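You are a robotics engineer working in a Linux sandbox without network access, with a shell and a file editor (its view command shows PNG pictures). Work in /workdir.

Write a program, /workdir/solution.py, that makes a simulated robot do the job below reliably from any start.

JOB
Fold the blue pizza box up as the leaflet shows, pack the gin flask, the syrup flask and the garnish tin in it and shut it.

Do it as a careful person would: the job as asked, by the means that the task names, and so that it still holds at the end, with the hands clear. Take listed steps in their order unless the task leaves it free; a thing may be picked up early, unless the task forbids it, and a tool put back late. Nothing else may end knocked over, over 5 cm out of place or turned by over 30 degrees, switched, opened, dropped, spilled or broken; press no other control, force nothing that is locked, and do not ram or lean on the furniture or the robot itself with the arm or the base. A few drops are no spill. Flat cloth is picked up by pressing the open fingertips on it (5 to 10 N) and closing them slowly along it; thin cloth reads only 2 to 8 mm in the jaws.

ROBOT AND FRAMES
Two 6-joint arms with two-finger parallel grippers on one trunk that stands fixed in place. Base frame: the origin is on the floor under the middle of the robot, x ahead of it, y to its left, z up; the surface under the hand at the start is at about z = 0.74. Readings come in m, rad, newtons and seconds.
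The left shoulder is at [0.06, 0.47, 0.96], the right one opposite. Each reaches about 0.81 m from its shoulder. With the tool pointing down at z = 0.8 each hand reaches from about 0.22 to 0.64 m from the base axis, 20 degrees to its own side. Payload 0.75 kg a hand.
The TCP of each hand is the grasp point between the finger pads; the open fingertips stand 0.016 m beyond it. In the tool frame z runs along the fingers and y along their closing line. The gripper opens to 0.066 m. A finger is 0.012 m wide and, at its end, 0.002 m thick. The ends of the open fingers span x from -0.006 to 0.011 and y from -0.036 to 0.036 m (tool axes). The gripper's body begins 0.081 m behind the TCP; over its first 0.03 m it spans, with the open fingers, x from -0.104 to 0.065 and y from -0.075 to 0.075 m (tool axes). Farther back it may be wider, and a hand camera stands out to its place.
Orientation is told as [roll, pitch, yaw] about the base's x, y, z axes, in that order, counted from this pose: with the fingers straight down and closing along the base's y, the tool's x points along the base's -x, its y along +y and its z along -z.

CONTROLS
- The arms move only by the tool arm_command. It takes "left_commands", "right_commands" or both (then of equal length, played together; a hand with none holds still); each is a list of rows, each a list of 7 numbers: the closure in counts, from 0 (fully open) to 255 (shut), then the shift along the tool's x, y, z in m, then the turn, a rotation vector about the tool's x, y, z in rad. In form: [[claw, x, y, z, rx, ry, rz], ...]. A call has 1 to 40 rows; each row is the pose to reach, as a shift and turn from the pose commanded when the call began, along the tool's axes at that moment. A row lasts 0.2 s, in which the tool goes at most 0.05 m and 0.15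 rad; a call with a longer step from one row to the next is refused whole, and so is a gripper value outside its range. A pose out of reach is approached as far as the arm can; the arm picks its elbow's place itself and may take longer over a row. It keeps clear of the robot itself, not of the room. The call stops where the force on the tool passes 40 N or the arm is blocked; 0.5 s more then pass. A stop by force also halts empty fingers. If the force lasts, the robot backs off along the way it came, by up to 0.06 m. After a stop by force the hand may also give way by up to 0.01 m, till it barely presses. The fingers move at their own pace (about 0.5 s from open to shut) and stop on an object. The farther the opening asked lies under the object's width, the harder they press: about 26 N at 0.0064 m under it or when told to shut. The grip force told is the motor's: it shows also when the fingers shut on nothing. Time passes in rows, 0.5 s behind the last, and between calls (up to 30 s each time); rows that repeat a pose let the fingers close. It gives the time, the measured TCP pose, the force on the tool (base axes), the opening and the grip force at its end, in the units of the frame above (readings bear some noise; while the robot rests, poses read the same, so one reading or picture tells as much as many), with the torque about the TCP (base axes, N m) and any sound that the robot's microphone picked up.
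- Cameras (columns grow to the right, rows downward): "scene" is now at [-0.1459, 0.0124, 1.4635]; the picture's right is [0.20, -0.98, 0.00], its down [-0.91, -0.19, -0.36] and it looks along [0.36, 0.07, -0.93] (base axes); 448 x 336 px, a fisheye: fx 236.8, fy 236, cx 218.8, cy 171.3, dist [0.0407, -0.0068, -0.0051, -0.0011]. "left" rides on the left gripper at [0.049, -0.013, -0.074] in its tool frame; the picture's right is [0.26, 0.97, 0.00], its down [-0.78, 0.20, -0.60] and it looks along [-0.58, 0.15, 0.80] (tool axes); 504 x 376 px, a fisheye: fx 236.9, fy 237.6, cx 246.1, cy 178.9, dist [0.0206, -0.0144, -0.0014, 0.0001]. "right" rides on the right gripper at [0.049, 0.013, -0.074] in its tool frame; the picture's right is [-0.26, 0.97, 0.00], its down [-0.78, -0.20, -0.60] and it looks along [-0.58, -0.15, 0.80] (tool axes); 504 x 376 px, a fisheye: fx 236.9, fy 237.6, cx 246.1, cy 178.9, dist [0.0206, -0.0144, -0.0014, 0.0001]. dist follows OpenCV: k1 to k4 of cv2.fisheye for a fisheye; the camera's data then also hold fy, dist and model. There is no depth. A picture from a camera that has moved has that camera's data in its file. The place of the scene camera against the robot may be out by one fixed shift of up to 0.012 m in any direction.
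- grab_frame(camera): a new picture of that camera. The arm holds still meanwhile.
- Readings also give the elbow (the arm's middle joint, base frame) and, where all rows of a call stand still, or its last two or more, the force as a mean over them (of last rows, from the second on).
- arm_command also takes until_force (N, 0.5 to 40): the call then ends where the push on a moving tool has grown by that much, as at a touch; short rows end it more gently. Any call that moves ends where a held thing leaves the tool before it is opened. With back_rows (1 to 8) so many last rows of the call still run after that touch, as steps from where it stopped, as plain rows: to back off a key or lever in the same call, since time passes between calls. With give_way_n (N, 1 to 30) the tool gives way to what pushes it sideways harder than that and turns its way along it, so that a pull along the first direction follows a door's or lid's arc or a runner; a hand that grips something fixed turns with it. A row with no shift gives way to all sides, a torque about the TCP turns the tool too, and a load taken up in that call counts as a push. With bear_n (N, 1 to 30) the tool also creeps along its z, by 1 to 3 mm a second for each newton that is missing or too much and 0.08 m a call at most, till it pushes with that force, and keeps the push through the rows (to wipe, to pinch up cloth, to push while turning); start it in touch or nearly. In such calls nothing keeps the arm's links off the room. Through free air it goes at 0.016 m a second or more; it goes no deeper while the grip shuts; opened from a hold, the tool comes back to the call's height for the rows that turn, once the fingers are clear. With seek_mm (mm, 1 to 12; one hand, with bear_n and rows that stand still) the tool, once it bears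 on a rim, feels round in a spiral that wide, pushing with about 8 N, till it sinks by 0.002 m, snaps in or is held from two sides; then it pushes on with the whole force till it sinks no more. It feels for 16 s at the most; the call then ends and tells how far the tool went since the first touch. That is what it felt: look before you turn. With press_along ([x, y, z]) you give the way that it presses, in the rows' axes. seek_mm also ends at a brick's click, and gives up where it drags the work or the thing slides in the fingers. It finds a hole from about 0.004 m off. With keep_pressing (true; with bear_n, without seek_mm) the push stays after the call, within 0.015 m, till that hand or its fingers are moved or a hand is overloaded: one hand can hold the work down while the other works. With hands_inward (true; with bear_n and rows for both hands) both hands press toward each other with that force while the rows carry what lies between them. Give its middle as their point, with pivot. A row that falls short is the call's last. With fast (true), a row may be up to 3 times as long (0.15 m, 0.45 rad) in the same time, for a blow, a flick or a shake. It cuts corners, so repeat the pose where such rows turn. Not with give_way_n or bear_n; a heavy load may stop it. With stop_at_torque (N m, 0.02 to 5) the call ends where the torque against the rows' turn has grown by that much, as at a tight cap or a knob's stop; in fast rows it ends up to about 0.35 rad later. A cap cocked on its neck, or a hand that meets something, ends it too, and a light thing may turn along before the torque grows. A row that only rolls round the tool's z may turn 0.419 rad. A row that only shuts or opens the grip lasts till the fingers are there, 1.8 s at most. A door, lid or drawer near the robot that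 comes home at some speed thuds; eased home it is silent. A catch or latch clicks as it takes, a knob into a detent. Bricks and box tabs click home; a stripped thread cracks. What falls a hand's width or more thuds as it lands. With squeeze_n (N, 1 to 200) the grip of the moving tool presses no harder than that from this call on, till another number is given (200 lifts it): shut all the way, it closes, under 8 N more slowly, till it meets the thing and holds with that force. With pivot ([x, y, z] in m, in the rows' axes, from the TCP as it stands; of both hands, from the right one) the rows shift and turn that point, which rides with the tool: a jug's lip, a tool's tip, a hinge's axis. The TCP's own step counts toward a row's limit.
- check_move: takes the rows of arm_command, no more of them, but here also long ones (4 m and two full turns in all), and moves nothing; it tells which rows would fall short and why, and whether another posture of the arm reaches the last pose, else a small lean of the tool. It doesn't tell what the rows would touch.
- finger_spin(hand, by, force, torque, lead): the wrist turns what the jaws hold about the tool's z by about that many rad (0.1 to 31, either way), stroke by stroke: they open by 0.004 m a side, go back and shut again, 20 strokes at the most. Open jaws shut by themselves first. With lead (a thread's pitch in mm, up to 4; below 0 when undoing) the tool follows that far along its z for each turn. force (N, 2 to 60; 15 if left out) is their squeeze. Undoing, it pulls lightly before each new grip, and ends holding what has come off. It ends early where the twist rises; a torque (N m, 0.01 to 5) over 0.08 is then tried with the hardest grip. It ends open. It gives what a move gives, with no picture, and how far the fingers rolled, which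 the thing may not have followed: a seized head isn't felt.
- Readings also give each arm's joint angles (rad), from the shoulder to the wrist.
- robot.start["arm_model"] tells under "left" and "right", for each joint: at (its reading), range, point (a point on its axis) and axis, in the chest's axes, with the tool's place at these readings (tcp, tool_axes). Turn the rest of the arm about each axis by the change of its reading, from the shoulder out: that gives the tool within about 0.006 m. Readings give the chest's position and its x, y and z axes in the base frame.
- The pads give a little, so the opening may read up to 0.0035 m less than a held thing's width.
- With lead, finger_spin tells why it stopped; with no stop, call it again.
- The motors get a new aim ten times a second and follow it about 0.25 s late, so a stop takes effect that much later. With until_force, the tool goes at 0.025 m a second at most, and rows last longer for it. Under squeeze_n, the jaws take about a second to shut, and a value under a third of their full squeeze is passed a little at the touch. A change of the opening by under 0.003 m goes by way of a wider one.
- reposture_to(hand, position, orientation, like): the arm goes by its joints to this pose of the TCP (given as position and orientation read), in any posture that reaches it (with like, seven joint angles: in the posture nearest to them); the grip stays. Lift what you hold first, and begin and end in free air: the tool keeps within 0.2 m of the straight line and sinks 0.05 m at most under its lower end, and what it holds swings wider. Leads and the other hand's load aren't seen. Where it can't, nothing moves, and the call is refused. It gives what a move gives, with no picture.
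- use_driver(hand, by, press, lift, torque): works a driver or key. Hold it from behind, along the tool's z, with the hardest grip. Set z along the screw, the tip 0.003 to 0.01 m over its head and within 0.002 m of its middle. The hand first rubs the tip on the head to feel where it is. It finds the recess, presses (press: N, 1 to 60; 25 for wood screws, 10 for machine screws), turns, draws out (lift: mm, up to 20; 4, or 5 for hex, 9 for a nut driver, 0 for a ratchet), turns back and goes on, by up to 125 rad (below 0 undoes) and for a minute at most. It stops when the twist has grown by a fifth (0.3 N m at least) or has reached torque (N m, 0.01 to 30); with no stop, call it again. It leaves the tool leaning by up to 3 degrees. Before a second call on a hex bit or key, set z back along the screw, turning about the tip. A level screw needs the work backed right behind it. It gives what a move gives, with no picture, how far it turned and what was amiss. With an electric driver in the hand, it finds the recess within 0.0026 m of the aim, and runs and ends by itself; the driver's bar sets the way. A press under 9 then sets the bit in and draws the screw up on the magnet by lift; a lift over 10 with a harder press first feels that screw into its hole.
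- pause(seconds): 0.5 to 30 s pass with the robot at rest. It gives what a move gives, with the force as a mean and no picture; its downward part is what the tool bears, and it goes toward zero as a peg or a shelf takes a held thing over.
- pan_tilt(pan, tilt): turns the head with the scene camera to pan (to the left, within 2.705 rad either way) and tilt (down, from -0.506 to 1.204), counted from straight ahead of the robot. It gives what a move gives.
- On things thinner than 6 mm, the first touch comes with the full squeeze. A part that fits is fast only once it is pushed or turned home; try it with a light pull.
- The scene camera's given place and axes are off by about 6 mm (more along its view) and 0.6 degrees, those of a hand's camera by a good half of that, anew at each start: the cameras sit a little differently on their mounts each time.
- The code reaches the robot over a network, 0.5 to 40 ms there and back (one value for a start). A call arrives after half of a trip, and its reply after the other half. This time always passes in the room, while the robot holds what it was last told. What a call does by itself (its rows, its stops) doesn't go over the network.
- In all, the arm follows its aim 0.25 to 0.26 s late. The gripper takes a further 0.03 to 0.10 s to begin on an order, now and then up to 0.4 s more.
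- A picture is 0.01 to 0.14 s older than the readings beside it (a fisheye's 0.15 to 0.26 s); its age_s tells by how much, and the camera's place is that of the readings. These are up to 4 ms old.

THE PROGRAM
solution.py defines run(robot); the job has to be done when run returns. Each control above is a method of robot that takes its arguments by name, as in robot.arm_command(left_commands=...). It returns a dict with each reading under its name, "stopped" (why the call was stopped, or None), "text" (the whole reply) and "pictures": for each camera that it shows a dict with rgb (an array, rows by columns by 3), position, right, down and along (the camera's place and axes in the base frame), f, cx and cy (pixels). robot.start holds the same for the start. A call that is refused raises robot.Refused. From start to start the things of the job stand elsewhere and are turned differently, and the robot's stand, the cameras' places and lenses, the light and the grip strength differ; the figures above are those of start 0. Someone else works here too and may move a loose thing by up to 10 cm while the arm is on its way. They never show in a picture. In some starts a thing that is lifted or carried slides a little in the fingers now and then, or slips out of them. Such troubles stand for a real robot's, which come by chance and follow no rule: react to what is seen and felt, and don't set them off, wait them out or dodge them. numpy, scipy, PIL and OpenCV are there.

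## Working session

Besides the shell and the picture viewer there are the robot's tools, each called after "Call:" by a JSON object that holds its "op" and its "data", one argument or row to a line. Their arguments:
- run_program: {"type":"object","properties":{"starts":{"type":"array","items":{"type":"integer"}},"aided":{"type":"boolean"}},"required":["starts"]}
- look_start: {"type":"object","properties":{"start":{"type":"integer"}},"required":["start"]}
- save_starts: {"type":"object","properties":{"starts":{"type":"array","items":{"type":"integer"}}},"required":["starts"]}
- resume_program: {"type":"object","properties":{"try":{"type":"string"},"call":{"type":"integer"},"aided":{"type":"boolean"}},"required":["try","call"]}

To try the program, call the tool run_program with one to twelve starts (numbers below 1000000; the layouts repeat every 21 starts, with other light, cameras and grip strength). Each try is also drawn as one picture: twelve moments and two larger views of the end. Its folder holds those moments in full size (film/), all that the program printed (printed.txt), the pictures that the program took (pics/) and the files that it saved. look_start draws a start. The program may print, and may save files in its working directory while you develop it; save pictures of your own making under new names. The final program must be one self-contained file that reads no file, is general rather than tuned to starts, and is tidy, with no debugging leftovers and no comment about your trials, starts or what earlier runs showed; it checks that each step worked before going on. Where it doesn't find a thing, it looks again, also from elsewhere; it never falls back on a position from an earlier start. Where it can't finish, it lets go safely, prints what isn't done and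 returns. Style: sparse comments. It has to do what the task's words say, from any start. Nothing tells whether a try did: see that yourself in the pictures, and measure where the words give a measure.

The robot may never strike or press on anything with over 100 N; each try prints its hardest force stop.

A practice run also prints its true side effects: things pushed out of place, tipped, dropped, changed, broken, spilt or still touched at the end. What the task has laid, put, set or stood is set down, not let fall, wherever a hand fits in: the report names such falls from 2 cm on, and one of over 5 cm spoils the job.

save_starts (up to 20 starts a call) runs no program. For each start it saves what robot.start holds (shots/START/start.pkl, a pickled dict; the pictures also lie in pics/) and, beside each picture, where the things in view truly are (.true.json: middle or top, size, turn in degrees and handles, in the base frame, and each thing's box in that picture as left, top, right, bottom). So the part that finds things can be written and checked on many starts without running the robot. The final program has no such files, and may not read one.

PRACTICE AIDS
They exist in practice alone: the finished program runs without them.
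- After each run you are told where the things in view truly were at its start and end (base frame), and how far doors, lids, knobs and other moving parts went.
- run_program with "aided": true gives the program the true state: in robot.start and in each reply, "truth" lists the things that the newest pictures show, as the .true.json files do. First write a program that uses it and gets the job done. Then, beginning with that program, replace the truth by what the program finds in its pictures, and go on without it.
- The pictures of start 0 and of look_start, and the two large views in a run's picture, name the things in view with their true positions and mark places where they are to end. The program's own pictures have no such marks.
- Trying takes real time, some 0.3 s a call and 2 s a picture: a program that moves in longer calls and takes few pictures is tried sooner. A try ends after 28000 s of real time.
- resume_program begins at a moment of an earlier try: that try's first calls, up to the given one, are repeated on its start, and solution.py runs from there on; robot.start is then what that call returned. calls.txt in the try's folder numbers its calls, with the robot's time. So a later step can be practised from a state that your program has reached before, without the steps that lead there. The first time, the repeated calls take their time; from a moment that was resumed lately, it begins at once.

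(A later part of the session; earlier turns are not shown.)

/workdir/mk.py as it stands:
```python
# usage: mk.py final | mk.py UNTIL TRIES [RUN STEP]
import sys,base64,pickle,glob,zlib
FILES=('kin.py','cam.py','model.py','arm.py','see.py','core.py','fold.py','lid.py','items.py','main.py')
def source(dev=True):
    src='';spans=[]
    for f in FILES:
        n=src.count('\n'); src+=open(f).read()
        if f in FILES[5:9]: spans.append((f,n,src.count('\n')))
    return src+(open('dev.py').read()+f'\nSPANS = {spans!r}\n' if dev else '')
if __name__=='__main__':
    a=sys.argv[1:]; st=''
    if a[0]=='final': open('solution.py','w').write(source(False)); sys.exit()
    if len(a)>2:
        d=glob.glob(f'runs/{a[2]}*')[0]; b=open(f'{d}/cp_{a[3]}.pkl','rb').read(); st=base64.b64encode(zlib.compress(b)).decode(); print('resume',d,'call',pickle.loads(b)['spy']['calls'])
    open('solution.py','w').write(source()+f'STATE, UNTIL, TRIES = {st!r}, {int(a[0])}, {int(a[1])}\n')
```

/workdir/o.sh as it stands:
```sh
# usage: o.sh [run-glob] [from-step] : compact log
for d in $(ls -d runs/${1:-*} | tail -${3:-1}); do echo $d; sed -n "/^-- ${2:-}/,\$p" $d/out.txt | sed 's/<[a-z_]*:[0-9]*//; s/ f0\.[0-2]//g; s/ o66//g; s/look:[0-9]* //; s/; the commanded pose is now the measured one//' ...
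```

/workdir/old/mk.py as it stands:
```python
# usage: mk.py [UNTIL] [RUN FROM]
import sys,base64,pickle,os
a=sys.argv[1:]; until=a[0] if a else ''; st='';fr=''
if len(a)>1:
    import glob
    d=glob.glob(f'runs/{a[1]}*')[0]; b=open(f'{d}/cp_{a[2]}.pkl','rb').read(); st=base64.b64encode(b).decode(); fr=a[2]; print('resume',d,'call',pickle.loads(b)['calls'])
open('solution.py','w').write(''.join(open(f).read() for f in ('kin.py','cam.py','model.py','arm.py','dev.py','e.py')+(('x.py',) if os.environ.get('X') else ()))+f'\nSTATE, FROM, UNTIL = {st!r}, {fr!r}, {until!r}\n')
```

```bash
cd /workdir && sh o.sh 075_start2 2 | head -40; ls runs/075_start2 runs/075_start2/film; cat runs/075_start2/out.txt | sed -n 1,5p | cut -c1-300
```

```text
runs/075_start2
-- 2 fold up the far side: call 125 t 174
#126 fold_side:168 r[112 -76 77]
   see #129 119/138 odd20 local[8 8 2] world[5 6] 2 
#134 press:27 l[-37 5 10] F[15 -27 19]
#135 press:28 l[-38 5 10] f0.4
#136 scoop:137 r[154 -8 27] o60
#137 scoop:138 r[152 -9 9] o60
#138 scoop:138 r[154 -10 11] o60
#139 scoop:138 r[153 -6 13] o60
#140 scoop:138 r[154 -11 9] o60
   see #142 99/101 odd5 local[-2 0 -2] world[1 3] 0 
#143 scoop:142 r[148 -22 1] o60 f1.6
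#144 scoop:145 r[141 -21 1] o61 f3.9 F[27 9 -2]
#145 scoop:146 r[141 -20 0] o61 f3.5
#146 scoop:147 r[148 -21 0] o60
#147 scoop:145 r[141 -20 0] o61 f2.9
#148 scoop:146 r[142 -20 0] o61 f2.7 s+=1.2
#149 scoop:147 r[148 -22 0] o60
#150 scoop:148 r[141 -20 0] o62 f4.9 F[28 10 -3]
#151 scoop:151 r[141 -20 1] o62 f5.0 s+=2.4
#152 scoop:151 r[141 -18 5] o61 f4.5 s+=6
#153 scoop:151 r[140 -18 10] o62 f4.6 s+=12
#154 scoop:151 r[139 -19 15] o62 f5.4 F[33 9 -8] s+=18 box=353,-151,-9,0
#155 scoop:151 r[136 -17 23] o61 f4.0 F[29 9 -6] s+=28
#156 scoop:151 r[132 -17 30] o61 f3.0 F[25 8 -6] s+=37
#157 scoop:157 r[116 -17 44] o61 f2.8 s+=61
#158 fold_side:187 r[113 -38 40] o29 f1.8 s+=85
#159 fold_side:190 r[81 -39 39] o29 f2.8 s+=107
#160 fold_side:190 r[67 -37 25] o29 f2.4 s+=137 e++=-3.4 e+-=-3.4
#161 s+=139 e++=-9 e+-=-9
   see #162 91/97 odd8 local[0 6 -1] world[3 5] 1 s+:138(139) e++:-28(-9)
#163 fold_side:200 r[64 -38 22] o29 f4.6 s+=144 e++=-22 e+-=-22
#164 fold_side:200 r[62 -37 20] o29 f4.6 s+=148 e++=-30 e+-=-30
#165 fold_side:200 r[61 -38 18] o29 f4.1 s+=152 e++=-48 e+-=-48
#166 fold_side:200 r[59 -38 14] o29 f3.5 s+=159 e++=-72 e+-=-72
#167 fold_side:202 r[59 -38 14] o29 f3.8
#169 fold_side:204 r[101 -42 34] o28 s+=95 e++=-41 e+-=-41
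#170 fold_side:205 r[102 -43 79] o28
#171 fold_side:206 l[-36 3 30] box=352,-146,-10,0
runs/075_start2:
calls.txt
cp_0.pkl
cp_1.pkl
cp_2.pkl
cp_3.pkl
cp_4.pkl
film
film.png
log.pkl
out.txt
pics
printed.txt
solution.py

runs/075_start2/film:
00_0s.png
01_18s.png
02_66s.png
03_98s.png
04_144s.png
05_194s.png
06_286s.png
07_373s.png
08_441s.png
09_494s.png
10_561s.png
11_561s.png
#0  box=329,-241,-8,0 gin=393,144,102,0,11 syr=372,36,99,0,11 gar=528,18,-57,0,12
-- 0 find the blank: call 0 t 0
#1 park:48<find_things:134 l[-143 495 348] o66 f0.1
#2 park:48<find_things:134 r[-58 -188 327] o66 f0.0
#8 find_things:145 r[7 -46 133] o66 f0.1
```

```bash
cd /workdir && cat arm.py core.py main.py
```

```text
TABLE = 0.74
OPEN = 0.066
FRICTION = np.array([3, 20, 9, 5, 5, 5]) / 1000
SAG = np.array([0, 14, -2, 0, 12, 0]) / 1000
YIELD = np.array([5.5, 3.5, 2.3, 10, 8, 40]) / 1000
LOW = np.array([-3.0, -1.75, 0.25, -3.0, -1.8, -3.0])
HIGH = np.array([3.0, 1.18, 3.0, 3.0, 2.15, 3.0])
PARK = {'left': pose([0.26, 0.27, 1.1], R0), 'right': pose([0.25, -0.42, 1.08], R0)}


class Failed(Exception):
    pass


def blend(A, B, k):
    return pose(A[:3, 3] + (B[:3, 3] - A[:3, 3]) * k, A[:3, :3] @ expR(logR(A[:3, :3].T @ B[:3, :3]) * k))


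def apart(A, B):
    return np.linalg.norm(A[:3, 3] - B[:3, 3]), np.linalg.norm(logR(A[:3, :3].T @ B[:3, :3]))


def up(dz):
    return pose([0, 0, dz])


def claw(opening):
    return int(round(255 * (1 - np.clip(opening / OPEN, 0, 1))))


def hand(tip, R, y=0.0):
    """The TCP pose that puts a fingertip, y mm along the closing line, at tip (mm)."""
    return pose(np.array(tip) / 1000 - R @ [0.0035, y / 1000, 0.016], R)


def aim(heading, roll=0, pitch=0):
    """Fingers down, closing along the heading; roll leans the hand along that line, pitch across it."""
    return Rz(D(heading - 90)) @ R0 @ Rx(-D(roll)) @ Ry(-D(pitch))


def axes(y, z):
    y = np.array(y, float) / np.linalg.norm(y)
    z = z - y * (y @ z)
    z /= np.linalg.norm(z)
    return np.c_[np.cross(y, z), y, z]


def effort(h, T):
    q = ik(h, T)
    if q is None or (q < LOW + 0.1).any() or (q > HIGH - 0.1).any() or q[4] < 0.25:
        return math.inf
    d = np.linalg.norm(T[:3, 3] - T[:3, 2] * L3 - shoulder(h))
    return (max(0, d - 0.55) / 0.02) ** 2 + (max(0, 0.33 - d) / 0.04) ** 2 + 0.1 * q[5] ** 2 if d < 0.595 else math.inf


def drawn_in(h, T):
    w = T[:3, 3] - T[:3, 2] * L3 - shoulder(h)
    k = min(1, math.sqrt(max(0.0, 0.597 ** 2 - w[2] ** 2)) / math.hypot(*w[:2]))
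    return pose(w * [k - 1, k - 1, 0]) @ T


class Arm:
    """One arm: keeps the commanded pose and leads the joints by their friction and sag."""

    def __init__(self, rig, h):
        self.rig, self.h = rig, h
        self.trim = np.zeros(6)
        self.sync()
        self.sent = fk(h, self.q - SAG / 2)
        self.grip = claw(self.opening())
        self.mount = mount_guess(h)
        self.finger(0)

    def sync(self):
        self.want = self.sent = self.read()
        self.q = ik(self.h, self.want, q6(self.rig.last, self.h))
        self.lead, self.force = np.zeros(6), np.zeros(3)

    def finger(self, y):
        """Names the fingertip that works next, by its place on the closing line in mm."""
        self.spot = np.array([0.0035, y / 1000, 0.016])

    def read(self):
        r = self.rig.last
        return pose(r[self.h + '_position'], rpy2R(r[self.h + '_orientation']))

    def tip(self, frame):
        return apply(np.linalg.inv(frame) @ self.read(), self.spot) * 1000

    def opening(self):
        return self.rig.last[self.h + '_opening']

    def squeeze(self):
        return self.rig.last[self.h + '_grasp_force']

    def parked(self):
        return apart(self.want, PARK[self.h])[0] < 0.02

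    def solve(self, T, near=None):
        q = ik(self.h, T, self.q if near is None else near)
        return q if q is not None and (q > LOW).all() and (q < HIGH).all() else None

    def strain(self, q, force):
        """How far the joints give when the fingertip pushes with this force."""
        R, J = fk(self.h, q, True)
        return YIELD * (J.T @ np.r_[force, np.cross(R @ self.spot, force)])

    def command(self):
        return fk(self.h, self.q + self.lead * FRICTION - SAG + self.trim + self.strain(self.q, self.force))

    def check(self, poses):
        start, q = self.want, self.q
        for T in poses:
            for k in np.linspace(0, 1, 9)[1:]:
                q = self.solve(blend(start, T, k), q)
                if q is None:
                    raise Failed('the %s hand cannot reach %s' % (self.h, np.round(T[:3, 3], 3)))
            start = T

    def plan(self, T, opening, push, step, turn):
        """Commanded poses and claw values along the straight way to T."""
        out, start, F0, F = [], self.want, self.force, np.array(push, float)
        d, a = apart(start, T)
        n = max(1, math.ceil(max(d / step, a / turn, np.linalg.norm(F - F0) / 4) - 1e-6))
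        self.grip = self.grip if opening is None else claw(opening)
        for k in range(1, n + 1):
            q = ik(self.h, blend(start, T, k / n), self.q)
            self.lead = np.clip(self.lead + (q - self.q) / 0.003 + self.strain(q, (F - F0) / n) / 0.006, -1, 1)
            self.q, self.force = q, F0 + (F - F0) * k / n
            out.append((self.command(), self.grip))
        self.want = T
        return out

    def spaced(self, plan):
        out, last = [], self.sent
        for C, grip in plan:
            d, a = apart(last, C)
            n = max(1, math.ceil(max(d / 0.048, a / 0.145)))
            out += [(blend(last, C, k / n), grip) for k in range(1, n + 1)]
            last = C
        return out

    def rows(self, plan):
        inv = np.linalg.inv(self.sent)
        self.sent = plan[-1][0]
        return [[grip, *map(float, (inv @ C)[:3, 3]), *map(float, logR((inv @ C)[:3, :3]))] for C, grip in plan]

    def move(self, *poses, opening=None, push=(0, 0, 0), step=0.03, turn=0.1, hold=0):
        self.check(poses)
        opening, push = (v if isinstance(v, list) else [v] * len(poses) for v in (opening, push))
        plan = [row for leg in zip(poses, opening, push) for row in self.plan(*leg, step, turn)]
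        play({self: plan + plan[-1:] * hold})

    def go(self, T, opening=None, clear=0.05):
        """Rises, crosses by the joints above all that stands in the way, and comes down to T."""
        H = cv2.dilate(self.rig.heights(), np.ones((9, 9)))
        q1 = ik(self.h, T)
        if q1 is None:
            raise Failed('the %s hand cannot reach %s' % (self.h, np.round(T[:3, 3], 3)))
        n = 1 + int(np.abs(q1 - self.q).max() / 0.14)
        way = [fk(self.h, q) for q in np.linspace(self.q, q1, 3 * n + 1)]
        least = [P[2, 3] + max(0.02 - clearance(H, P, OPEN), TABLE + clear - apply(P, [0, 0, 0.016])[2]) for P in way]
        way = [drawn_in(self.h, up(max(0, z - P[2, 3])) @ P) for P, z in zip(way, maximum_filter1d(least, 5))][::3]
        self.move(*way, T, opening=[None] + [opening] * (n + 1), step=0.04, turn=0.14)

    def rise(self, dz=0.03):
        self.move(up(dz) @ self.want, step=0.012)

    def jaws(self, opening, hold=2):
        self.grip = claw(opening)
        play({self: [(self.sent, self.grip)] * hold})

    def pinch(self, least=0.001, most=0.006):
        self.jaws(0, 4)
        if not least < self.opening() < most:
            raise Failed('the %s hand missed its hold' % self.h)

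    def rest(self):
        """Drops the lead: the joints' friction keeps the pose and the push."""
        self.lead = np.zeros(6)
        play({self: [(self.command(), self.grip)]})

    def settle(self, T, tol=0.0015):
        """Goes to T in free air and takes out what the readings show is left."""
        self.move(T, step=0.02)
        for _ in range(3):
            now = self.read()
            d, a = apart(now, T)
            if d < tol and a < 6 * tol:
                break
            q = ik(self.h, now, self.q)
            sent = ik(self.h, self.sent, q)
            self.trim = np.clip(sent - q + SAG - self.lead * FRICTION, -0.025, 0.025)
            self.want, self.q = now, q
            self.move(T)

    def camera(self, loaded=False):
        self.rig.pause(0.5)
        cam = Cam(self.rig.frame(self.h))
        C = self.read() @ self.mount
        cam.p, cam.R = C[:3, 3], C[:3, :3]
        cam.view = clear_view(cam, self.h, self.opening(), loaded)
        return cam


def play(plans):
    """Sends the arms' plans in step. Any stop resets the commanded poses of both arms."""
    rig = next(iter(plans)).rig
    while any(plans.values()):
        plans = {a: a.spaced(plan) for a, plan in plans.items()}
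        n = max(map(len, plans.values()))
        plans = {a: [plan[k * len(plan) // n] for k in range(n)] for a, plan in plans.items()}
        r = rig.send(**{a.h + '_commands': a.rows(plan[:40]) for a, plan in plans.items()})
        stop = r['stopped'] or ''
        if 'held thing' in stop:
            # A card that only brushes the jaws counts as a lost load too, so the move goes on.
            plans = {a: plan[int(re.search(r'row (\d+)', stop)[1]) - 1:] for a, plan in plans.items()}
            for a in rig.left, rig.right:
                if a in plans:
                    plans[a].insert(0, (blend(a.read(), plans[a][0][0], 0.5), plans[a][0][1]))
                else:
                    plans[a] = [(a.sent, a.grip)]
                a.sent = a.read()
        elif stop or 'out of reach' in r['text']:
            for a in rig.left, rig.right:
                a.sync()
            raise Failed(stop or 'an arm was held back')
        else:
            plans = {a: plan[40:] for a, plan in plans.items()}


def together(legs, step=0.01):
    """Moves both arms leg by leg in step; legs maps each arm to its poses and its push."""
    plans = {a: [] for a in legs}
    for a, (poses, _) in legs.items():
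        a.check(poses)
    for leg in zip(*(poses for poses, _ in legs.values())):
        parts = [a.plan(T, None, legs[a][1], step, 0.1) for a, T in zip(legs, leg)]
        n = max(map(len, parts))
        for plan, part in zip(plans.values(), parts):
            plan += [part[k * len(part) // n] for k in range(n)]
    play(plans)


FAR, NEAR = ('side', 1), ('side', -1)
VIEWS = [(-0.2, 0.95), (0.3, 1.05), (-0.6, 0.85)]
HAND_ERROR = (0.005, 0.005, 0.004, 0.03, 0.03, 0.03)


def heading(T):
    return math.degrees(math.atan2(T[1, 0], T[0, 0]))


class Job:
    """The robot, and what is known of the room, the box and the items."""

    def __init__(self, robot):
        self.robot, self.last = robot, robot.start
        self.left, self.right = Arm(self, 'left'), Arm(self, 'right')
        self.B = self.table = self.held = self.view = None
        self.angles, self.doubt, self.options = dict.fromkeys(PANELS, 0.0), {}, [{}]
        self.items, self.laid, self.shift, self.clicks = {}, set(), np.zeros(3), 0
        self.room = np.float32(0.11 * (GRID[..., 0] < 0.19))

    def note(self, reply):
        self.last = reply
        self.clicks += sum(line.count('click') for line in reply['text'].split('\n') if line.startswith('heard'))
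        return reply

    def send(self, **rows):
        return self.note(self.robot.arm_command(**rows))

    def pause(self, seconds):
        self.note(self.robot.pause(seconds=seconds))

    def frame(self, name):
        return self.robot.grab_frame(camera=name)['pictures'][name]

    def scene(self, view=VIEWS[0]):
        if view != self.view:
            self.last, self.view = self.robot.pan_tilt(pan=view[0], tilt=view[1]), view
            self.pause(0.5)
        cam = Cam(self.frame('scene'))
        cam.p, cam.view = cam.p + self.shift, clear_view(cam, 'scene')
        return cam

    def park(self, *arms):
        for a in arms or (self.left, self.right):
            if not a.parked():
                a.go(PARK[a.h], OPEN)

    def heights(self, without=None):
        H = self.room.copy()
        for option in self.options if self.B is not None else []:
            H = np.maximum(H, box_heights(self.B, {**self.angles, **option}))
        for name, T in self.items.items():
            if name != without and name not in self.laid:
                H = np.maximum(H, np.float32(0.027 * paint([footprint(ITEMS[name], T)])))
        return H

    def expect(self, *options, doubt=8):
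        """Notes the angles that the coming move may leave, the likeliest first."""
        self.options = list(options)
        self.angles.update(options[0])
        self.doubt.update(dict.fromkeys(options[0], doubt))

    def match(self, cam, places, slack, error, about, share, **kw):
        fits = []
        for B, option in itertools.product(places, self.options):
            with contextlib.suppress(Failed):
                fits.append(Sight(cam, B, {**self.angles, **option}, self.doubt, (slack, slack, 4 * slack), error, about, **kw))
        best = max(fits, key=lambda s: s.score, default=None)
        if best is None or best.found < max(20, share * best.shown) or best.odd > 40:
            return None
        self.B = best.place
        if all(min(best.spread[k] for k in option) < 5 for option in self.options if option):
            self.options = [{}]
        for k in set(self.doubt) - set(self.options[0]):
            self.angles[k], self.doubt[k] = best.angles[k], max(3, best.spread[k])
        return best

    def look(self, a, needed=True, loaded=False):
        """The box's pose as this hand sees it from where it is, which takes out the arm's own error."""
        cam = a.camera(loaded)
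        for slack in (0.005, 0.015):
            best = self.match(cam, [self.B], slack, HAND_ERROR, a.read()[:3, 3], 0.65)
            if best:
                return best.B
        if needed:
            raise Failed('the box is not where it was')
        return self.B

    def watch(self, radius=0.0, view=VIEWS[0]):
        """Fits the box to the head camera's picture, searching within the radius; tells whether it was there."""
        cam, places = self.scene(view), [self.B]
        for option in self.options if radius else []:
            places += find_box(cam, self.B, {**self.angles, **option}, [range(-48, 49, 6)], radius)
        return self.match(cam, places, 0.006, (0,) * 6, self.B[:3, 3], 0.45, gap=3, reaches=(12, 6)) is not None

    def survey(self):
        """With both arms out of the way, finds the box and the items anew."""
        self.park()
        if not any(self.watch(0.16, view) for view in VIEWS):
            raise Failed('the box is not to be seen')
        self.items = {}
        for view in VIEWS:
            self.items = {**find_items(self.scene(view), self.table), **self.items}
            if len(self.items) == len(ITEMS):
                return
        for x, y in ((0.33, 0.17), (0.45, 0.1)):
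            self.left.go(pose([x, y, 0.93], aim(-90, 0, -10)), OPEN)
            self.items = {**find_items(self.left.camera(), self.table), **self.items}
        self.park()

    def let_go(self):
        """Opens both hands and draws them back the way their fingers point."""
        self.held = None
        for a in self.right, self.left:
            with contextlib.suppress(Failed):
                if not a.parked():
                    if a.opening() < 0.025:
                        a.jaws(0.03)
                    a.move(a.want @ up(-0.05 - 0.05 * (a.want[2, 2] > -0.5)), step=0.012)
        self.park()


def map_table(g, cam):
    top = table_top(cam)
    depth = CELL * leaflet(cam, top & ~paint(box_shapes(g.B, {}), 0.02)).cumsum(0)
    g.room = np.maximum(g.room, np.float32(np.minimum(0.28, 2.7 * depth)))
    g.table = top & (depth == 0)


def find_things(g):
    """Finds the blank from the head, sets the head camera right by a hand's look at it, and maps the table."""
    g.park()
    for a in g.left, g.right:
        a.mount = fit_mount(a.h, [g.robot.start['pictures'][a.h], g.frame(a.h)])
    for view in VIEWS:
        cam = g.scene(view)
        places = find_box(cam, planar(0.42, -0.1, 0), {}, (range(-90, 90, 6), range(90, 270, 6)), 0.35)
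        fits = [Sight(cam, B, {}, {}, (0.008, 0.008, 0.05), (0, 0, 0.008, 0, 0, 0), B[:3, 3], gap=3, reaches=(12, 6)) for B in places]
        g.B = max(fits, key=lambda s: s.score).place
        if max(s.found for s in fits) > 40:
            break
    a, middle = g.right, apply(g.B, [0, -0.06, 0])
    a.go(pose([np.clip(middle[0], 0.32, 0.42), middle[1], TABLE + 0.15], aim(0)), OPEN)
    near_by = g.match(a.camera(), [s.place for s in fits], 0.018, HAND_ERROR, a.read()[:3, 3], 0.65)
    if not near_by:
        raise Failed('the blank is not to be seen')
    g.shift += g.B[:3, 3] - min(fits, key=lambda s: apart(s.place, g.B)[1]).B[:3, 3]
    g.park()
    map_table(g, g.scene())
    g.survey()


def past(part, least):
    return lambda g: g.angles[part] >= least


def roomy(step):
    """The step, after a look that nothing has come into the box's way."""
    def both(g):
        g.survey()
        make_room(g)
        step(g)
    return both


STEPS = [
    ('find the blank', lambda g: g.table is not None, find_things),
    ('lay the blank ready', lambda g: is_at(g, FLAT, 0.02, 8), lambda g: (make_room(g), drag(g))),
    ('fold up the far side', past(FAR, 87), lambda g: (make_room(g), fold_side(g, 1))),
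    ('crease the near side', past(NEAR, 10), roomy(lambda g: crack(g, NEAR, NEAR_PLACE, NEAR_PLACE))),
    ('fold up the near side', past(NEAR, 87), lambda g: fold_side(g, -1)),
    ('turn the ears in', lambda g: min(map(g.angles.get, EARS)) > 75, fold_ears),
    ('crease the front wall', past('front', 9), roomy(lambda g: crack(g, 'front', EAR_PLACE, FRONT_PLACE))),
    ('roll the front wall over', rolled, roll_front),
    ('click the tabs home', lambda g: g.clicks >= 2, seat_tabs),
    ('fold up the back wall', past('back', 25), fold_back),
    ('fold the far wing', past(('wing', 1), 44), lambda g: fold_wing(g, 1)),
    ('fold the near wing', past(('wing', -1), 44), lambda g: fold_wing(g, -1)),
    ('fold the flap', past('flap', 55), fold_flap),
    ('set the flap', past('flap', 85), flatten_flap),
    *[('pack the ' + name, lambda g, name=name: name in g.laid and inside(g, name), lambda g, name=name: pack(g, name)) for name in ITEMS],
    ('tuck the wings in', tucked, tuck_wings),
    ('shut the lid', lambda g: swing(g) > 173, shut),
]


def attempt(g, done, step):
    """Tries the step till it is seen done, starting afresh from a new look after each mishap."""
    trouble = None
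    for _ in range(5):
        try:
            if trouble:
                g.let_go()
                if g.table is not None:
                    g.options.reverse()
                    g.angles.update(g.options[0])
                    g.survey()
                trouble = None
            if not done(g):
                step(g)
            if done(g):
                return None
        except (Failed, g.robot.Refused) as error:
            trouble = str(error)
    return trouble or 'it does not stay as it should'


def run(robot):
    g = Job(robot)
    for k, (_, done, step) in enumerate(STEPS):
        trouble = attempt(g, done, step)
        if trouble:
            with contextlib.suppress(Failed, robot.Refused):
                g.let_go()
            print('Not done: %s (%s).' % (', '.join(what for what, _, _ in STEPS[k:]), trouble))
            return
    print('The box is folded, packed and shut.')
```

```bash
cd /workdir && python3 pv.py 075_start2 1.3 2 217 224 224n 230 2>&1 | tail -3; grep -n "^#2[012][0-9] " runs/075_start2/out.txt | cut -c1-260 | sed -n 1,40p
```

```text
189:#200 crack:125 r[92 -52 22] o30 f0.0
190:#201 crack:126 r[93 -52 72] o30 f0.1
191:#202 crack:127 r[-110 -12 72] o66 f0.1 w-=1.4
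192:#203 crack:127 r[-116 -12 72] o66 f0.0
195:#206 fold_side:168 r[-109 -75 83] o66 f0.1
196:#207 press:22<fold_side:169 l[10 16 38] o66 f0.2
198:#210 press:24<fold_side:169 l[14 22 23] o66 f0.1
199:#211 press:25<fold_side:169 l[15 22 17] o66 f0.0
200:#212 press:26<fold_side:169 l[14 22 10] o66 f0.0 front=0.8
201:#213 press:27<fold_side:169 l[14 23 9] o66 f0.0 F[16 -20 21]
202:#214 press:28<fold_side:169 l[13 23 9] o66 f0.1
203:#215 fold_side:177 r[-143 -20 35] o60 f0.1
205:#218 fold_side:180 r[-140 -16 3] o60 f0.8
206:#219 fold_side:181 r[-104 -16 39] o60 f2.3 s-=78
207:#220 fold_side:187 r[-108 -41 40] o29 f1.3 s-=89
208:#221 fold_side:190 r[-75 -42 35] o29 f2.2 s-=116
209:#222 fold_side:190 r[-70 -40 28] o31 f7.6 F[-26 -14 27] back=0.3 s-=126 box=417,-113,-3,0
211:#225 fold_side:200 r[-70 -40 27] o32 f1.5 s-=129 !stopped in row 5 (right hand): the force on the tool passed its limit at 40 N (the readings are from after the stop); the commanded pose is now the measured one
213:#226 let_go:121 r[-86 -46 81] o28 f0.0 s-=73 box=435,-110,2,0
214:#227 let_go:121 l[0 44 51] o66 f0.1 F[18 -21 -8]
215:#228 park:48<let_go:122 l[-160 391 351] o66 f0.1
216:#229 park:48<let_go:122 r[-208 -291 328] o66 f0.0
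```

View /workdir/v/a.png

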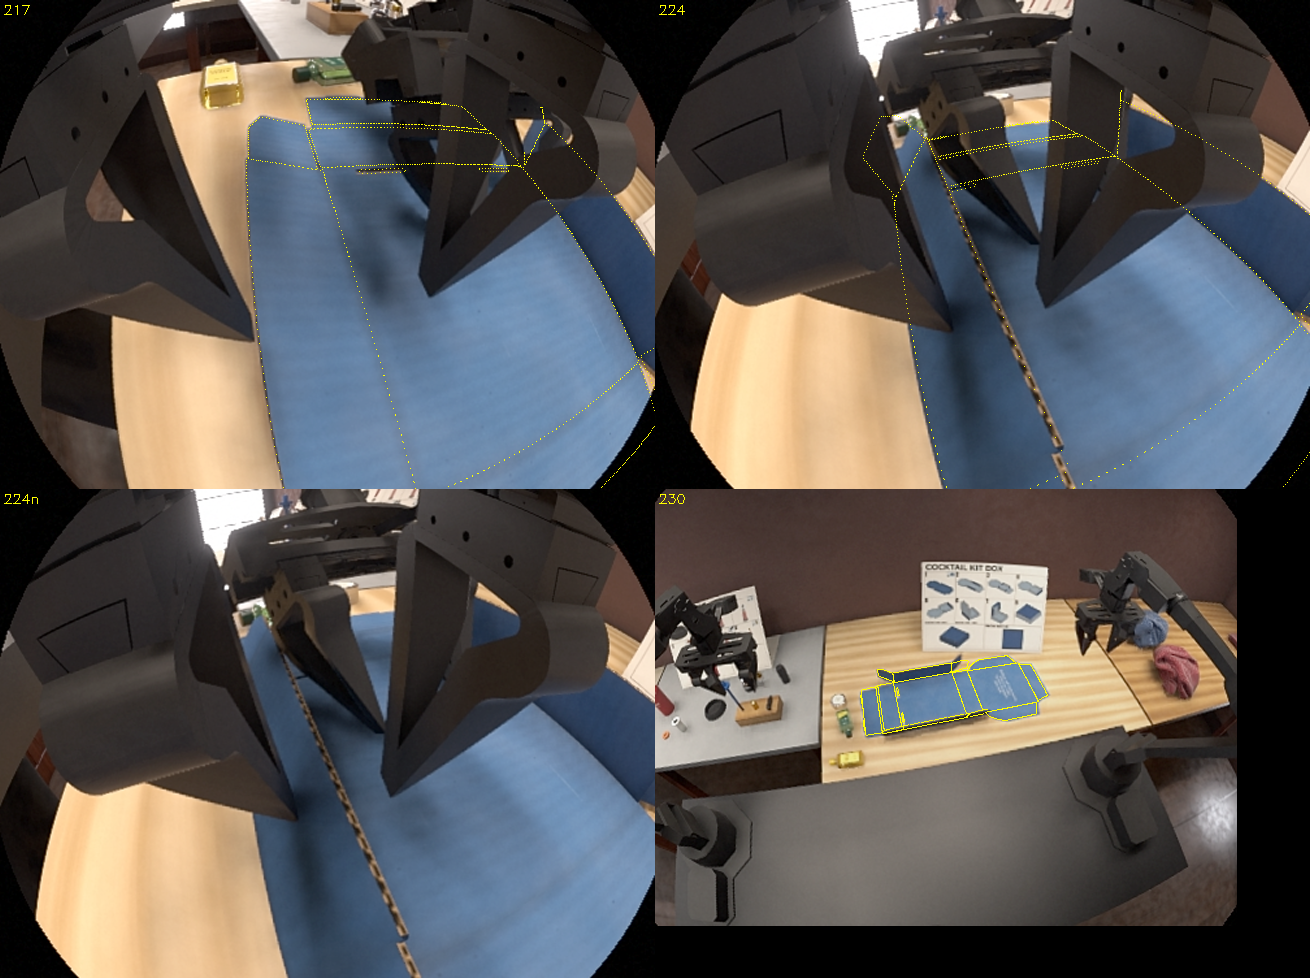

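```bash
cd /workdir && sh o.sh 075_start5 6 | cut -c1-220 | head -130
```

```text
runs/075_start5
-- 6 crease the front wall: call 336 t 668
   see #339 watch:96 188/192 odd2 local[4 -4 0] world[4 -4] -1 
   items #340 survey:105 syr[3 -4 0] gin[7 -4 -1] gar[2 -4 0]
#341 take_wall:77 r[93 -48 80] o40
   see #343 112/113 odd16 local[-5 -6 0] world[0 -3] -2 s+:85(90)
#344 take_wall:79 r[86 -46 32] o40
#345 take_wall:80 r[91 -46 31] o2 f31.4 front=0.0 box=351,-119,3,0
#346 slide:87 r[91 -46 32] o2 f31.1 box=354,-123,2,0
   see #349 177/183 odd7 local[-1 -3 0] world[1 -2] -1 
#355 crack:116 r[92 -21 100] o2 f30.8 F[-20 -20 -7] back=-2.4 front=33 e++=88 box=352,-108,1,33
#357 crack:118 r[91 -33 74] o2 f30.8 front=20 box=353,-118,2,20
#358 crack:119 l[2 105 78] o4
#359 park:48 l[-83 397 349] lid=-1.3
#360 crack:121 r[92 -45 35] o2 f30.5 front=16 box=355,-124,3,1
#361 slide:87 r[92 -45 34] o2 f31.4 back=-1.2 box=353,-109,7,1
#362 crack:125 r[90 -45 33] o30 back=-0.1 lid=0.1 e++=86
#363 crack:126 r[88 -47 81] o30
#364 crack:127 r[18 112 117]
   see #366 168/170 odd11 local[6 -6 0] world[2 -3] -4 front:17(16)
-- 7 roll the front wall over: call 366 t 724
   see #369 103/109 odd8 local[7 -2 6] world[6 -3] -5 
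#376 raise_front:251 l[4 206 52] o60
   see #378 83/94 odd5 local[5 -1 -2] world[1 -3] -2 
#379 raise_front:255 l[-9 189 10] o60
#380 raise_front:256 l[-7 156 65] o60 f2.1 inner=8 top=9 s-=90 front=42 s+=89
#381 raise_front:257 l[-7 102 86] o29 f1.1 e-+=90 inner=6 front=90 e++=90
#383 raise_front:259 l[-7 203 101] o28 e-+=87 inner=0.9 top=0.8 front=44 e++=86
#384 roll_front:286 l[-10 190 95]
   see #386 69/72 odd2 local[2 -1 2] world[-1 -2] -1 front:46(44)
#387 roll_front:292 l[-18 174 55] gar=325,77,35,0,12
#388 roll_front:293 l[-18 98 88] e-+=89 inner=2.6 top=3.2 front=86 e++=89
#389 roll_front:295 l[-18 66 57] inner=11 top=86
#390 squeeze:281 l[-16 60 51] o40 f0.9 e-+=101 inner=13 top=93 s-=92 front=84 s+=92 e++=101
#391 squeeze:281 l[-16 61 47] o38 f6.9 F[-12 26 22] inner=32 top=81
#392 squeeze:281 l[-16 66 33] o32 f2.1 e-+=90 inner=49 top=88 front=87 e++=90 !stopped in row 4 (left hand): the force on the tool passed its limit at 40 N (the readings 
   FAILED squeeze:281 stopped in row 4 (left hand): the force on the tool passed its limit at 40 N (the readings are from after the stop)
#393 let_go:121 r[-4 -51 52]
#394 let_go:121 l[-15 59 89] o32 f3.1 inner=46 back=3.4 top=84 e--=86 lid=3.3 box=347,-95,8,10
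#395 park:48 l[-38 373 354] e-+=88 inner=27 back=0.0 top=50 e--=83 front=52 s+=90 lid=-0.1 e++=88 box=348,-103,8,0
   see #397 watch:96 199/203 odd2 local[6 -3 0] world[6 -3] -1 s+:96(90) front:52(52) top:56(50) inner:33(27)
   items #398 survey:105 syr[3 -4 0] gin[7 -4 -1] gar[3 -5 0]
   see #401 70/73 odd10 local[7 -2 7] world[7 -3] -2 s+:97(90) top:56(50) inner:33(27)
#408 roll_front:286 l[-6 121 121]
   see #410 80/88 odd3 local[9 -3 -2] world[6 -3] -2 s+:96(90)
#411 roll_front:292 l[-11 108 73]
#412 roll_front:293 l[-12 61 73] inner=30 top=59 front=74
#413 roll_front:295 l[-15 63 56] inner=39 top=76 front=66 e++=91
#414 squeeze:281 l[-14 61 48] o42 f4.9 F[-12 26 16] inner=47 top=69 front=81 s+=92 e++=102
#415 squeeze:281 l[-13 60 42] o38 f8.7 e-+=90 inner=69 top=53 front=88
#416 squeeze:281 l[-12 65 24] o34 f0.6 inner=66 top=79 e++=90 !stopped in row 4 (left hand): the held thing left the tool
#417 squeeze:281 l[-13 65 17] o32 f0.8 r[1 -21 12] inner=68 top=83
#418 squeeze:281 l[-13 69 5] o30 f0.6 inner=72 top=86 !stopped in row 2 (left hand): the held thing left the tool
#419 squeeze:281 l[-14 68 7] o27 f2.3 r[1 -23 12] inner=74 top=84
#420 squeeze:281 l[-12 75 7] o18 f11.8 inner=93 top=76
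#421 squeeze:281 l[-13 81 7] o12 f9.0 inner=107 top=70 front=90
#422 squeeze:281 l[-14 86 6] o8 f21.0 inner=110
#424 squeeze:281 l[-14 86 6] o8 f21.6
#425 roll_front:308 l[-12 82 16] o30
#426 roll_front:309 l[-12 82 16]
#427 roll_front:310 l[-12 82 95] inner=108
#428 roll_front:311 r[3 -16 86] e-+=88 inner=64 top=50 front=52 s+=90 e++=88 box=346,-107,8,0
#430 roll_front:313 l[14 69 92]
   see #432 127/189 odd6 local[3 -2 2] world[4 -1] -1 s+:98(90) front:49(52) top:49(50) inner:19(64)
   see #435 82/84 odd8 local[7 -1 7] world[6 -1] -2 s+:97(90) inner:19(64)
#441 roll_front:286 l[-7 134 124]
   see #443 69/93 odd1 local[11 -3 0] world[5 -3] -2 s+:97(90) inner:19(64)
#444 roll_front:292 l[-9 115 75]
#445 roll_front:293 l[-10 65 76]
#446 roll_front:295 l[-12 66 53]
#447 squeeze:281 l[-11 65 38] o43 f15.8 F[-11 23 10] inner=113 top=7 front=67 e++=90
#448 squeeze:281 l[-12 64 35] o42 f27.5 F[-12 26 14] inner=120 top=-0.5 front=72 e++=96
#449 squeeze:281 l[-12 64 31] o42 f26.6 F[-12 25 17] front=77 s+=92 e++=98
#450 squeeze:281 l[-12 64 26] o42 f25.6 F[-11 22 18] top=1.0 front=82
#451 squeeze:281 l[-12 63 25] o41 f30.1 F[-11 20 21] inner=122 front=84
#452 squeeze:281 l[-12 62 23] o41 f28.9 F[-12 23 24]
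#453 squeeze:281 l[-12 62 22] o40 f27.9 F[-8 14 27] e-+=90 front=86
#454 squeeze:281 l[-12 62 20] o40 f26.0 F[-12 23 28] top=2.9
#455 squeeze:281 l[-12 62 19] o39 f24.8 front=88 !stopped in row 3 (left hand): the force on the tool passed its limit at 40 N (the readings are from after the stop)
   FAILED squeeze:281 stopped in row 3 (left hand): the force on the tool passed its limit at 40 N (the readings are from after the stop)
#456 let_go:121 r[0 -46 57] inner=124 back=-2.1 top=6 e++=96 box=348,-110,7,3
#457 let_go:121 l[-12 65 55] o38 f31.4 inner=126 back=-3.8 top=4 e--=75 front=85 lid=-2.3 e++=90 box=343,-104,8,1
#458 park:48 l[-35 384 347] e-+=88 inner=74 back=0.1 top=12 front=52 s+=90 e+-=90 lid=-0.1 e++=88 box=345,-115,8,0
   see #460 watch:96 197/199 odd3 local[6 -2 0] world[6 -2] -0 s+:98(90) e--:81(74) front:51(52) top:56(12) inner:33(74)
   items #461 survey:105 syr[3 -4 0] gin[7 -4 9] gar[3 -5 0]
#462 take_wall:77 r[93 -51 72] o40
   see #464 111/114 odd24 local[-3 -6 1] world[2 -3] -2 e--:81(74) top:56(12) inner:33(74)
#465 take_wall:79 r[86 -53 24] o40
#466 take_wall:80 r[92 -53 23] o2 f31.4 box=339,-116,8,0
#467 slide:87 r[91 -54 24] o2 f30.4 box=352,-106,6,0
#468 bring:96 r[93 -53 24] o30
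#469 bring:97 r[91 -56 73] o30
   see #472 92/102 odd21 local[8 -3 5] world[9 -3] -4 top:56(12) inner:33(74)
#479 roll_front:286 l[-6 125 110]
   see #481 82/91 odd3 local[6 -2 0] world[4 -3] -2 top:55(12) inner:33(74)
#482 roll_front:292 l[-10 111 64] top=17
#483 roll_front:293 l[-12 64 63] inner=81 top=29 front=65
#484 roll_front:295 l[-16 69 45] inner=74 top=23 front=52
#485 squeeze:281 l[-16 64 33] o44 f15.1 F[-12 24 10] inner=97 top=2.4 front=65
#486 squeeze:281 l[-16 63 29] o43 f29.2 F[-13 25 15] inner=100 top=0.1 front=70
#487 squeeze:281 l[-16 63 21] o42 f27.1 F[-12 21 14] inner=105 front=76
#488 squeeze:281 l[-16 65 14] o41 f24.1 inner=109 top=3.2 front=80
#489 squeeze:281 l[-16 63 11] o40 f26.9 inner=111 top=1.5 front=83
#490 squeeze:281 l[-16 71 11] o40 f26.8 inner=113 top=5 front=78
#491 squeeze:281 l[-16 76 10] o40 f26.6 top=8 front=75
#492 squeeze:281 l[-16 80 10] o40 f26.6
#494 squeeze:281 l[-16 79 10] o40 f26.2
#495 roll_front:308 l[-16 79 10] o40 f26.4
#496 roll_front:309 l[-12 81 11] inner=74 top=13 front=59
#497 roll_front:310 l[-12 82 93] top=15 front=52
#498 roll_front:311 r[-7 -18 80] box=350,-109,6,0
#500 roll_front:313 l[14 70 86]
   see #502 193/201 odd6 local[-2 -3 4] world[1 -1] -2 front:47(51) top:56(15) inner:36(74)
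GAVE UP roll the front wall over tries
END e-+=88 inner=74 back=0 top=15 s-=91 e--=74 front=51 s+=90 e+-=90 lid=-0 w-=1 e++=87 flap=0 w+=0
```

```bash
cd /workdir && for d in runs/07[0-5]_start* runs/06[89]_start*; do if grep -q "^-- 7 " $d/out.txt; then echo $d; awk '/^-- 7 /{p=1} /^-- 8 /{p=0} p' $d/out.txt | grep -E "squeeze|roll_front:29[345]" | head -8 | sed -E 's/ squeeze:[0-9]+<roll_front:[0-9]+//; s/ (e[+-][+-]|s[+-]|back|lid|w[+-])=[-0-9.]+//g' | cut -c1-110 | sed -n '2,7p'; fi; done 2>/dev/null | head -150
```

```text
runs/071_start0
#275 l[-18 65 27] o37 f0.9 inner=38
#276 l[-20 70 13] o32 f0.1 inner=56
#277 l[-21 72 6] o28 f2.4 inner=62
#278 l[-21 78 4] o20 f14.0 top=81 inner=86
#279 l[-22 84 4] o13 f11.5 top=71 inner=104
#280 l[-21 90 4] o8 f20.6 inner=109
runs/072_start12
#320 l[-12 56 46] o36 f0.2 inner=12 top=97
#321 l[-10 58 38] o32 f2.0 inner=26
#322 l[-10 62 27] o26 f6.6 inner=48
#323 l[-12 63 21] o27 f1.3 inner=54
#324 l[-12 63 18] o27 f1.4
#325 l[-12 63 14] o27 f1.7 inner=58
runs/072_start17
#332 l[-21 71 40] o37 f0.4 top=91 inner=25
#333 l[-25 76 18] o34 f1.7 front=89 top=97 inner=52 !stopped in row 4 (left hand): the held thing left the too
#334 l[-24 72 17] o31 f0.6 box=361,-91,3,0
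#335 l[-24 77 9] o26 f3.7 inner=62
#336 l[-23 76 5] o27 f5.7
#337 l[-25 76 3] o27 f2.0 top=94 inner=66
runs/072_start3
#257 l[-24 64 34] o36 f1.4 inner=35
#258 l[-27 68 19] o32 f1.3 inner=55
#259 l[-28 70 12] o28 f1.1 inner=61
#260 l[-28 75 12] o19 f15.9 top=78 inner=89
#261 l[-27 80 12] o15 f21.0 top=72 inner=100
#262 l[-27 86 12] o8 f18.6 top=70 inner=110
runs/073_start14
#468 l[-5 65 47] o36 f2.7 inner=13 top=93
#469 l[-4 67 39] o33 f7.2 inner=24 top=98
#470 l[-3 72 35] o30 f2.6 inner=36 !stopped in row 2 (left hand): the held thing left the tool; the commanded 
#471 l[-15 74 5] o28 f3.6 inner=62 box=358,-104,4,0
#472 l[-16 81 5] o18 f12.6 inner=93 top=76
#473 l[-16 88 5] o8 f24.1 inner=107 top=73 box=359,-108,4,0 !stopped in row 3 (left hand): the held thing left
runs/073_start18
#398 l[-25 66 28] o36 f2.0 inner=40
#399 l[-25 70 14] o32 f0.7 inner=55
#400 l[-25 74 7] o28 f2.5 inner=62
#401 l[-25 80 7] o19 f16.4 front=90 top=75 inner=93
#402 l[-25 87 7] o12 f12.0 top=69 inner=107
#403 l[-26 91 7] o8 f33.0 inner=111
runs/073_start3
#261 l[-21 61 30] o39 f1.2 inner=37 !stopped in row 3 (left hand): the held thing left the tool; the commanded
#262 l[-21 61 30] o36 f4.5
#263 l[-23 65 23] o31 f4.6 inner=48
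#264 l[-24 69 16] o27 f1.8 inner=58 box=366,-109,1,0
#265 l[-24 67 12] o30 f1.4 top=96
#266 l[-24 76 11] o18 f13.4 top=79 inner=90
runs/073_start8
#338 l[-15 60 28] o36 f1.0 inner=42
#339 l[-15 64 14] o31 f1.4 inner=57
#340 l[-16 67 9] o27 f6.3 inner=62
#341 l[-16 74 5] o18 f10.5 top=76 inner=94
#342 l[-16 79 5] o12 f11.4 front=90 top=70 inner=106
#343 l[-16 84 6] o8 f20.2 inner=110
runs/074_start14
#305 l[-17 68 20] o37 f1.0 inner=48
#306 l[-18 72 9] o32 f1.3 inner=60
#307 l[-19 73 5] o27 f1.5 inner=62
#308 l[-19 80 4] o18 f16.4 front=90 inner=92 top=76
#309 l[-18 86 5] o12 f10.0 inner=107 top=70
#310 l[-19 91 5] o8 f21.2 inner=109 top=72
runs/074_start18
#405 l[-22 66 29] o39 f1.1 inner=37 !stopped in row 3 (left hand): the held thing left the tool; the commanded
#406 l[-23 65 28] o36 f6.0 r[-13 -19 3] o66 f0.1
#407 l[-23 69 24] o35 f0.2 inner=46 !stopped in row 3 (left hand): the held thing left the tool; the commanded
#408 l[-22 68 17] o35 f1.1 r[-13 -19 4] o66 f0.4 inner=51
#409 l[-25 72 6] o30 f6.9 top=95 inner=60
#410 l[-24 81 6] o19 f17.3 top=77 inner=91 box=366,-104,-1,0
runs/074_start8
#350 l[-19 60 22] o36 f1.2 inner=46
#351 l[-19 63 10] o32 f1.5 inner=58
#352 l[-20 65 7] o29 f5.8 inner=60
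#353 l[-20 73 6] o19 f19.7 top=77 inner=90
#354 l[-19 80 6] o12 f10.8 top=70 inner=107
#355 l[-20 84 6] o8 f33.4 inner=110
runs/075_start11
#354 roll_front:295 l[-11 78 53] o66 f1.5 front=88 inner=10 top=83
#355 l[-8 72 43] o40 f0.3 inner=15 top=95
#356 l[-10 74 28] o37 f1.8 inner=47 top=93
#357 l[-13 79 11] o32 f1.2 inner=62 top=98
#358 l[-13 78 9] o28 f2.3
#359 l[-14 77 4] o27 f0.9
runs/075_start15
#401 roll_front:295 l[-13 77 51] o66 f0.0 front=90 top=92 inner=11
#402 l[-15 71 36] o40 f1.5 front=88 top=98 inner=27
#403 l[-15 74 23] o37 f1.2 inner=47
#404 l[-17 79 9] o32 f0.8 inner=62
#405 l[-18 79 6] o28 f1.3
#406 l[-18 85 6] o20 f17.4 top=80 inner=87
runs/075_start5
#389 roll_front:295 l[-18 66 57] o66 f0.0 inner=11 top=86
#390 l[-16 60 51] o40 f0.9 inner=13 top=93 front=84
#391 l[-16 61 47] o38 f6.9 F[-12 26 22] inner=32 top=81
#392 l[-16 66 33] o32 f2.1 inner=49 top=88 front=87 !stopped in row 4 (left hand): the force on the tool passe
   FAILED stopped in row 4 (left hand): the force on the tool passed its limit at 40 N (the readings are from 
#412 roll_front:293 l[-12 61 73] o66 f0.1 inner=30 top=59 front=74
```

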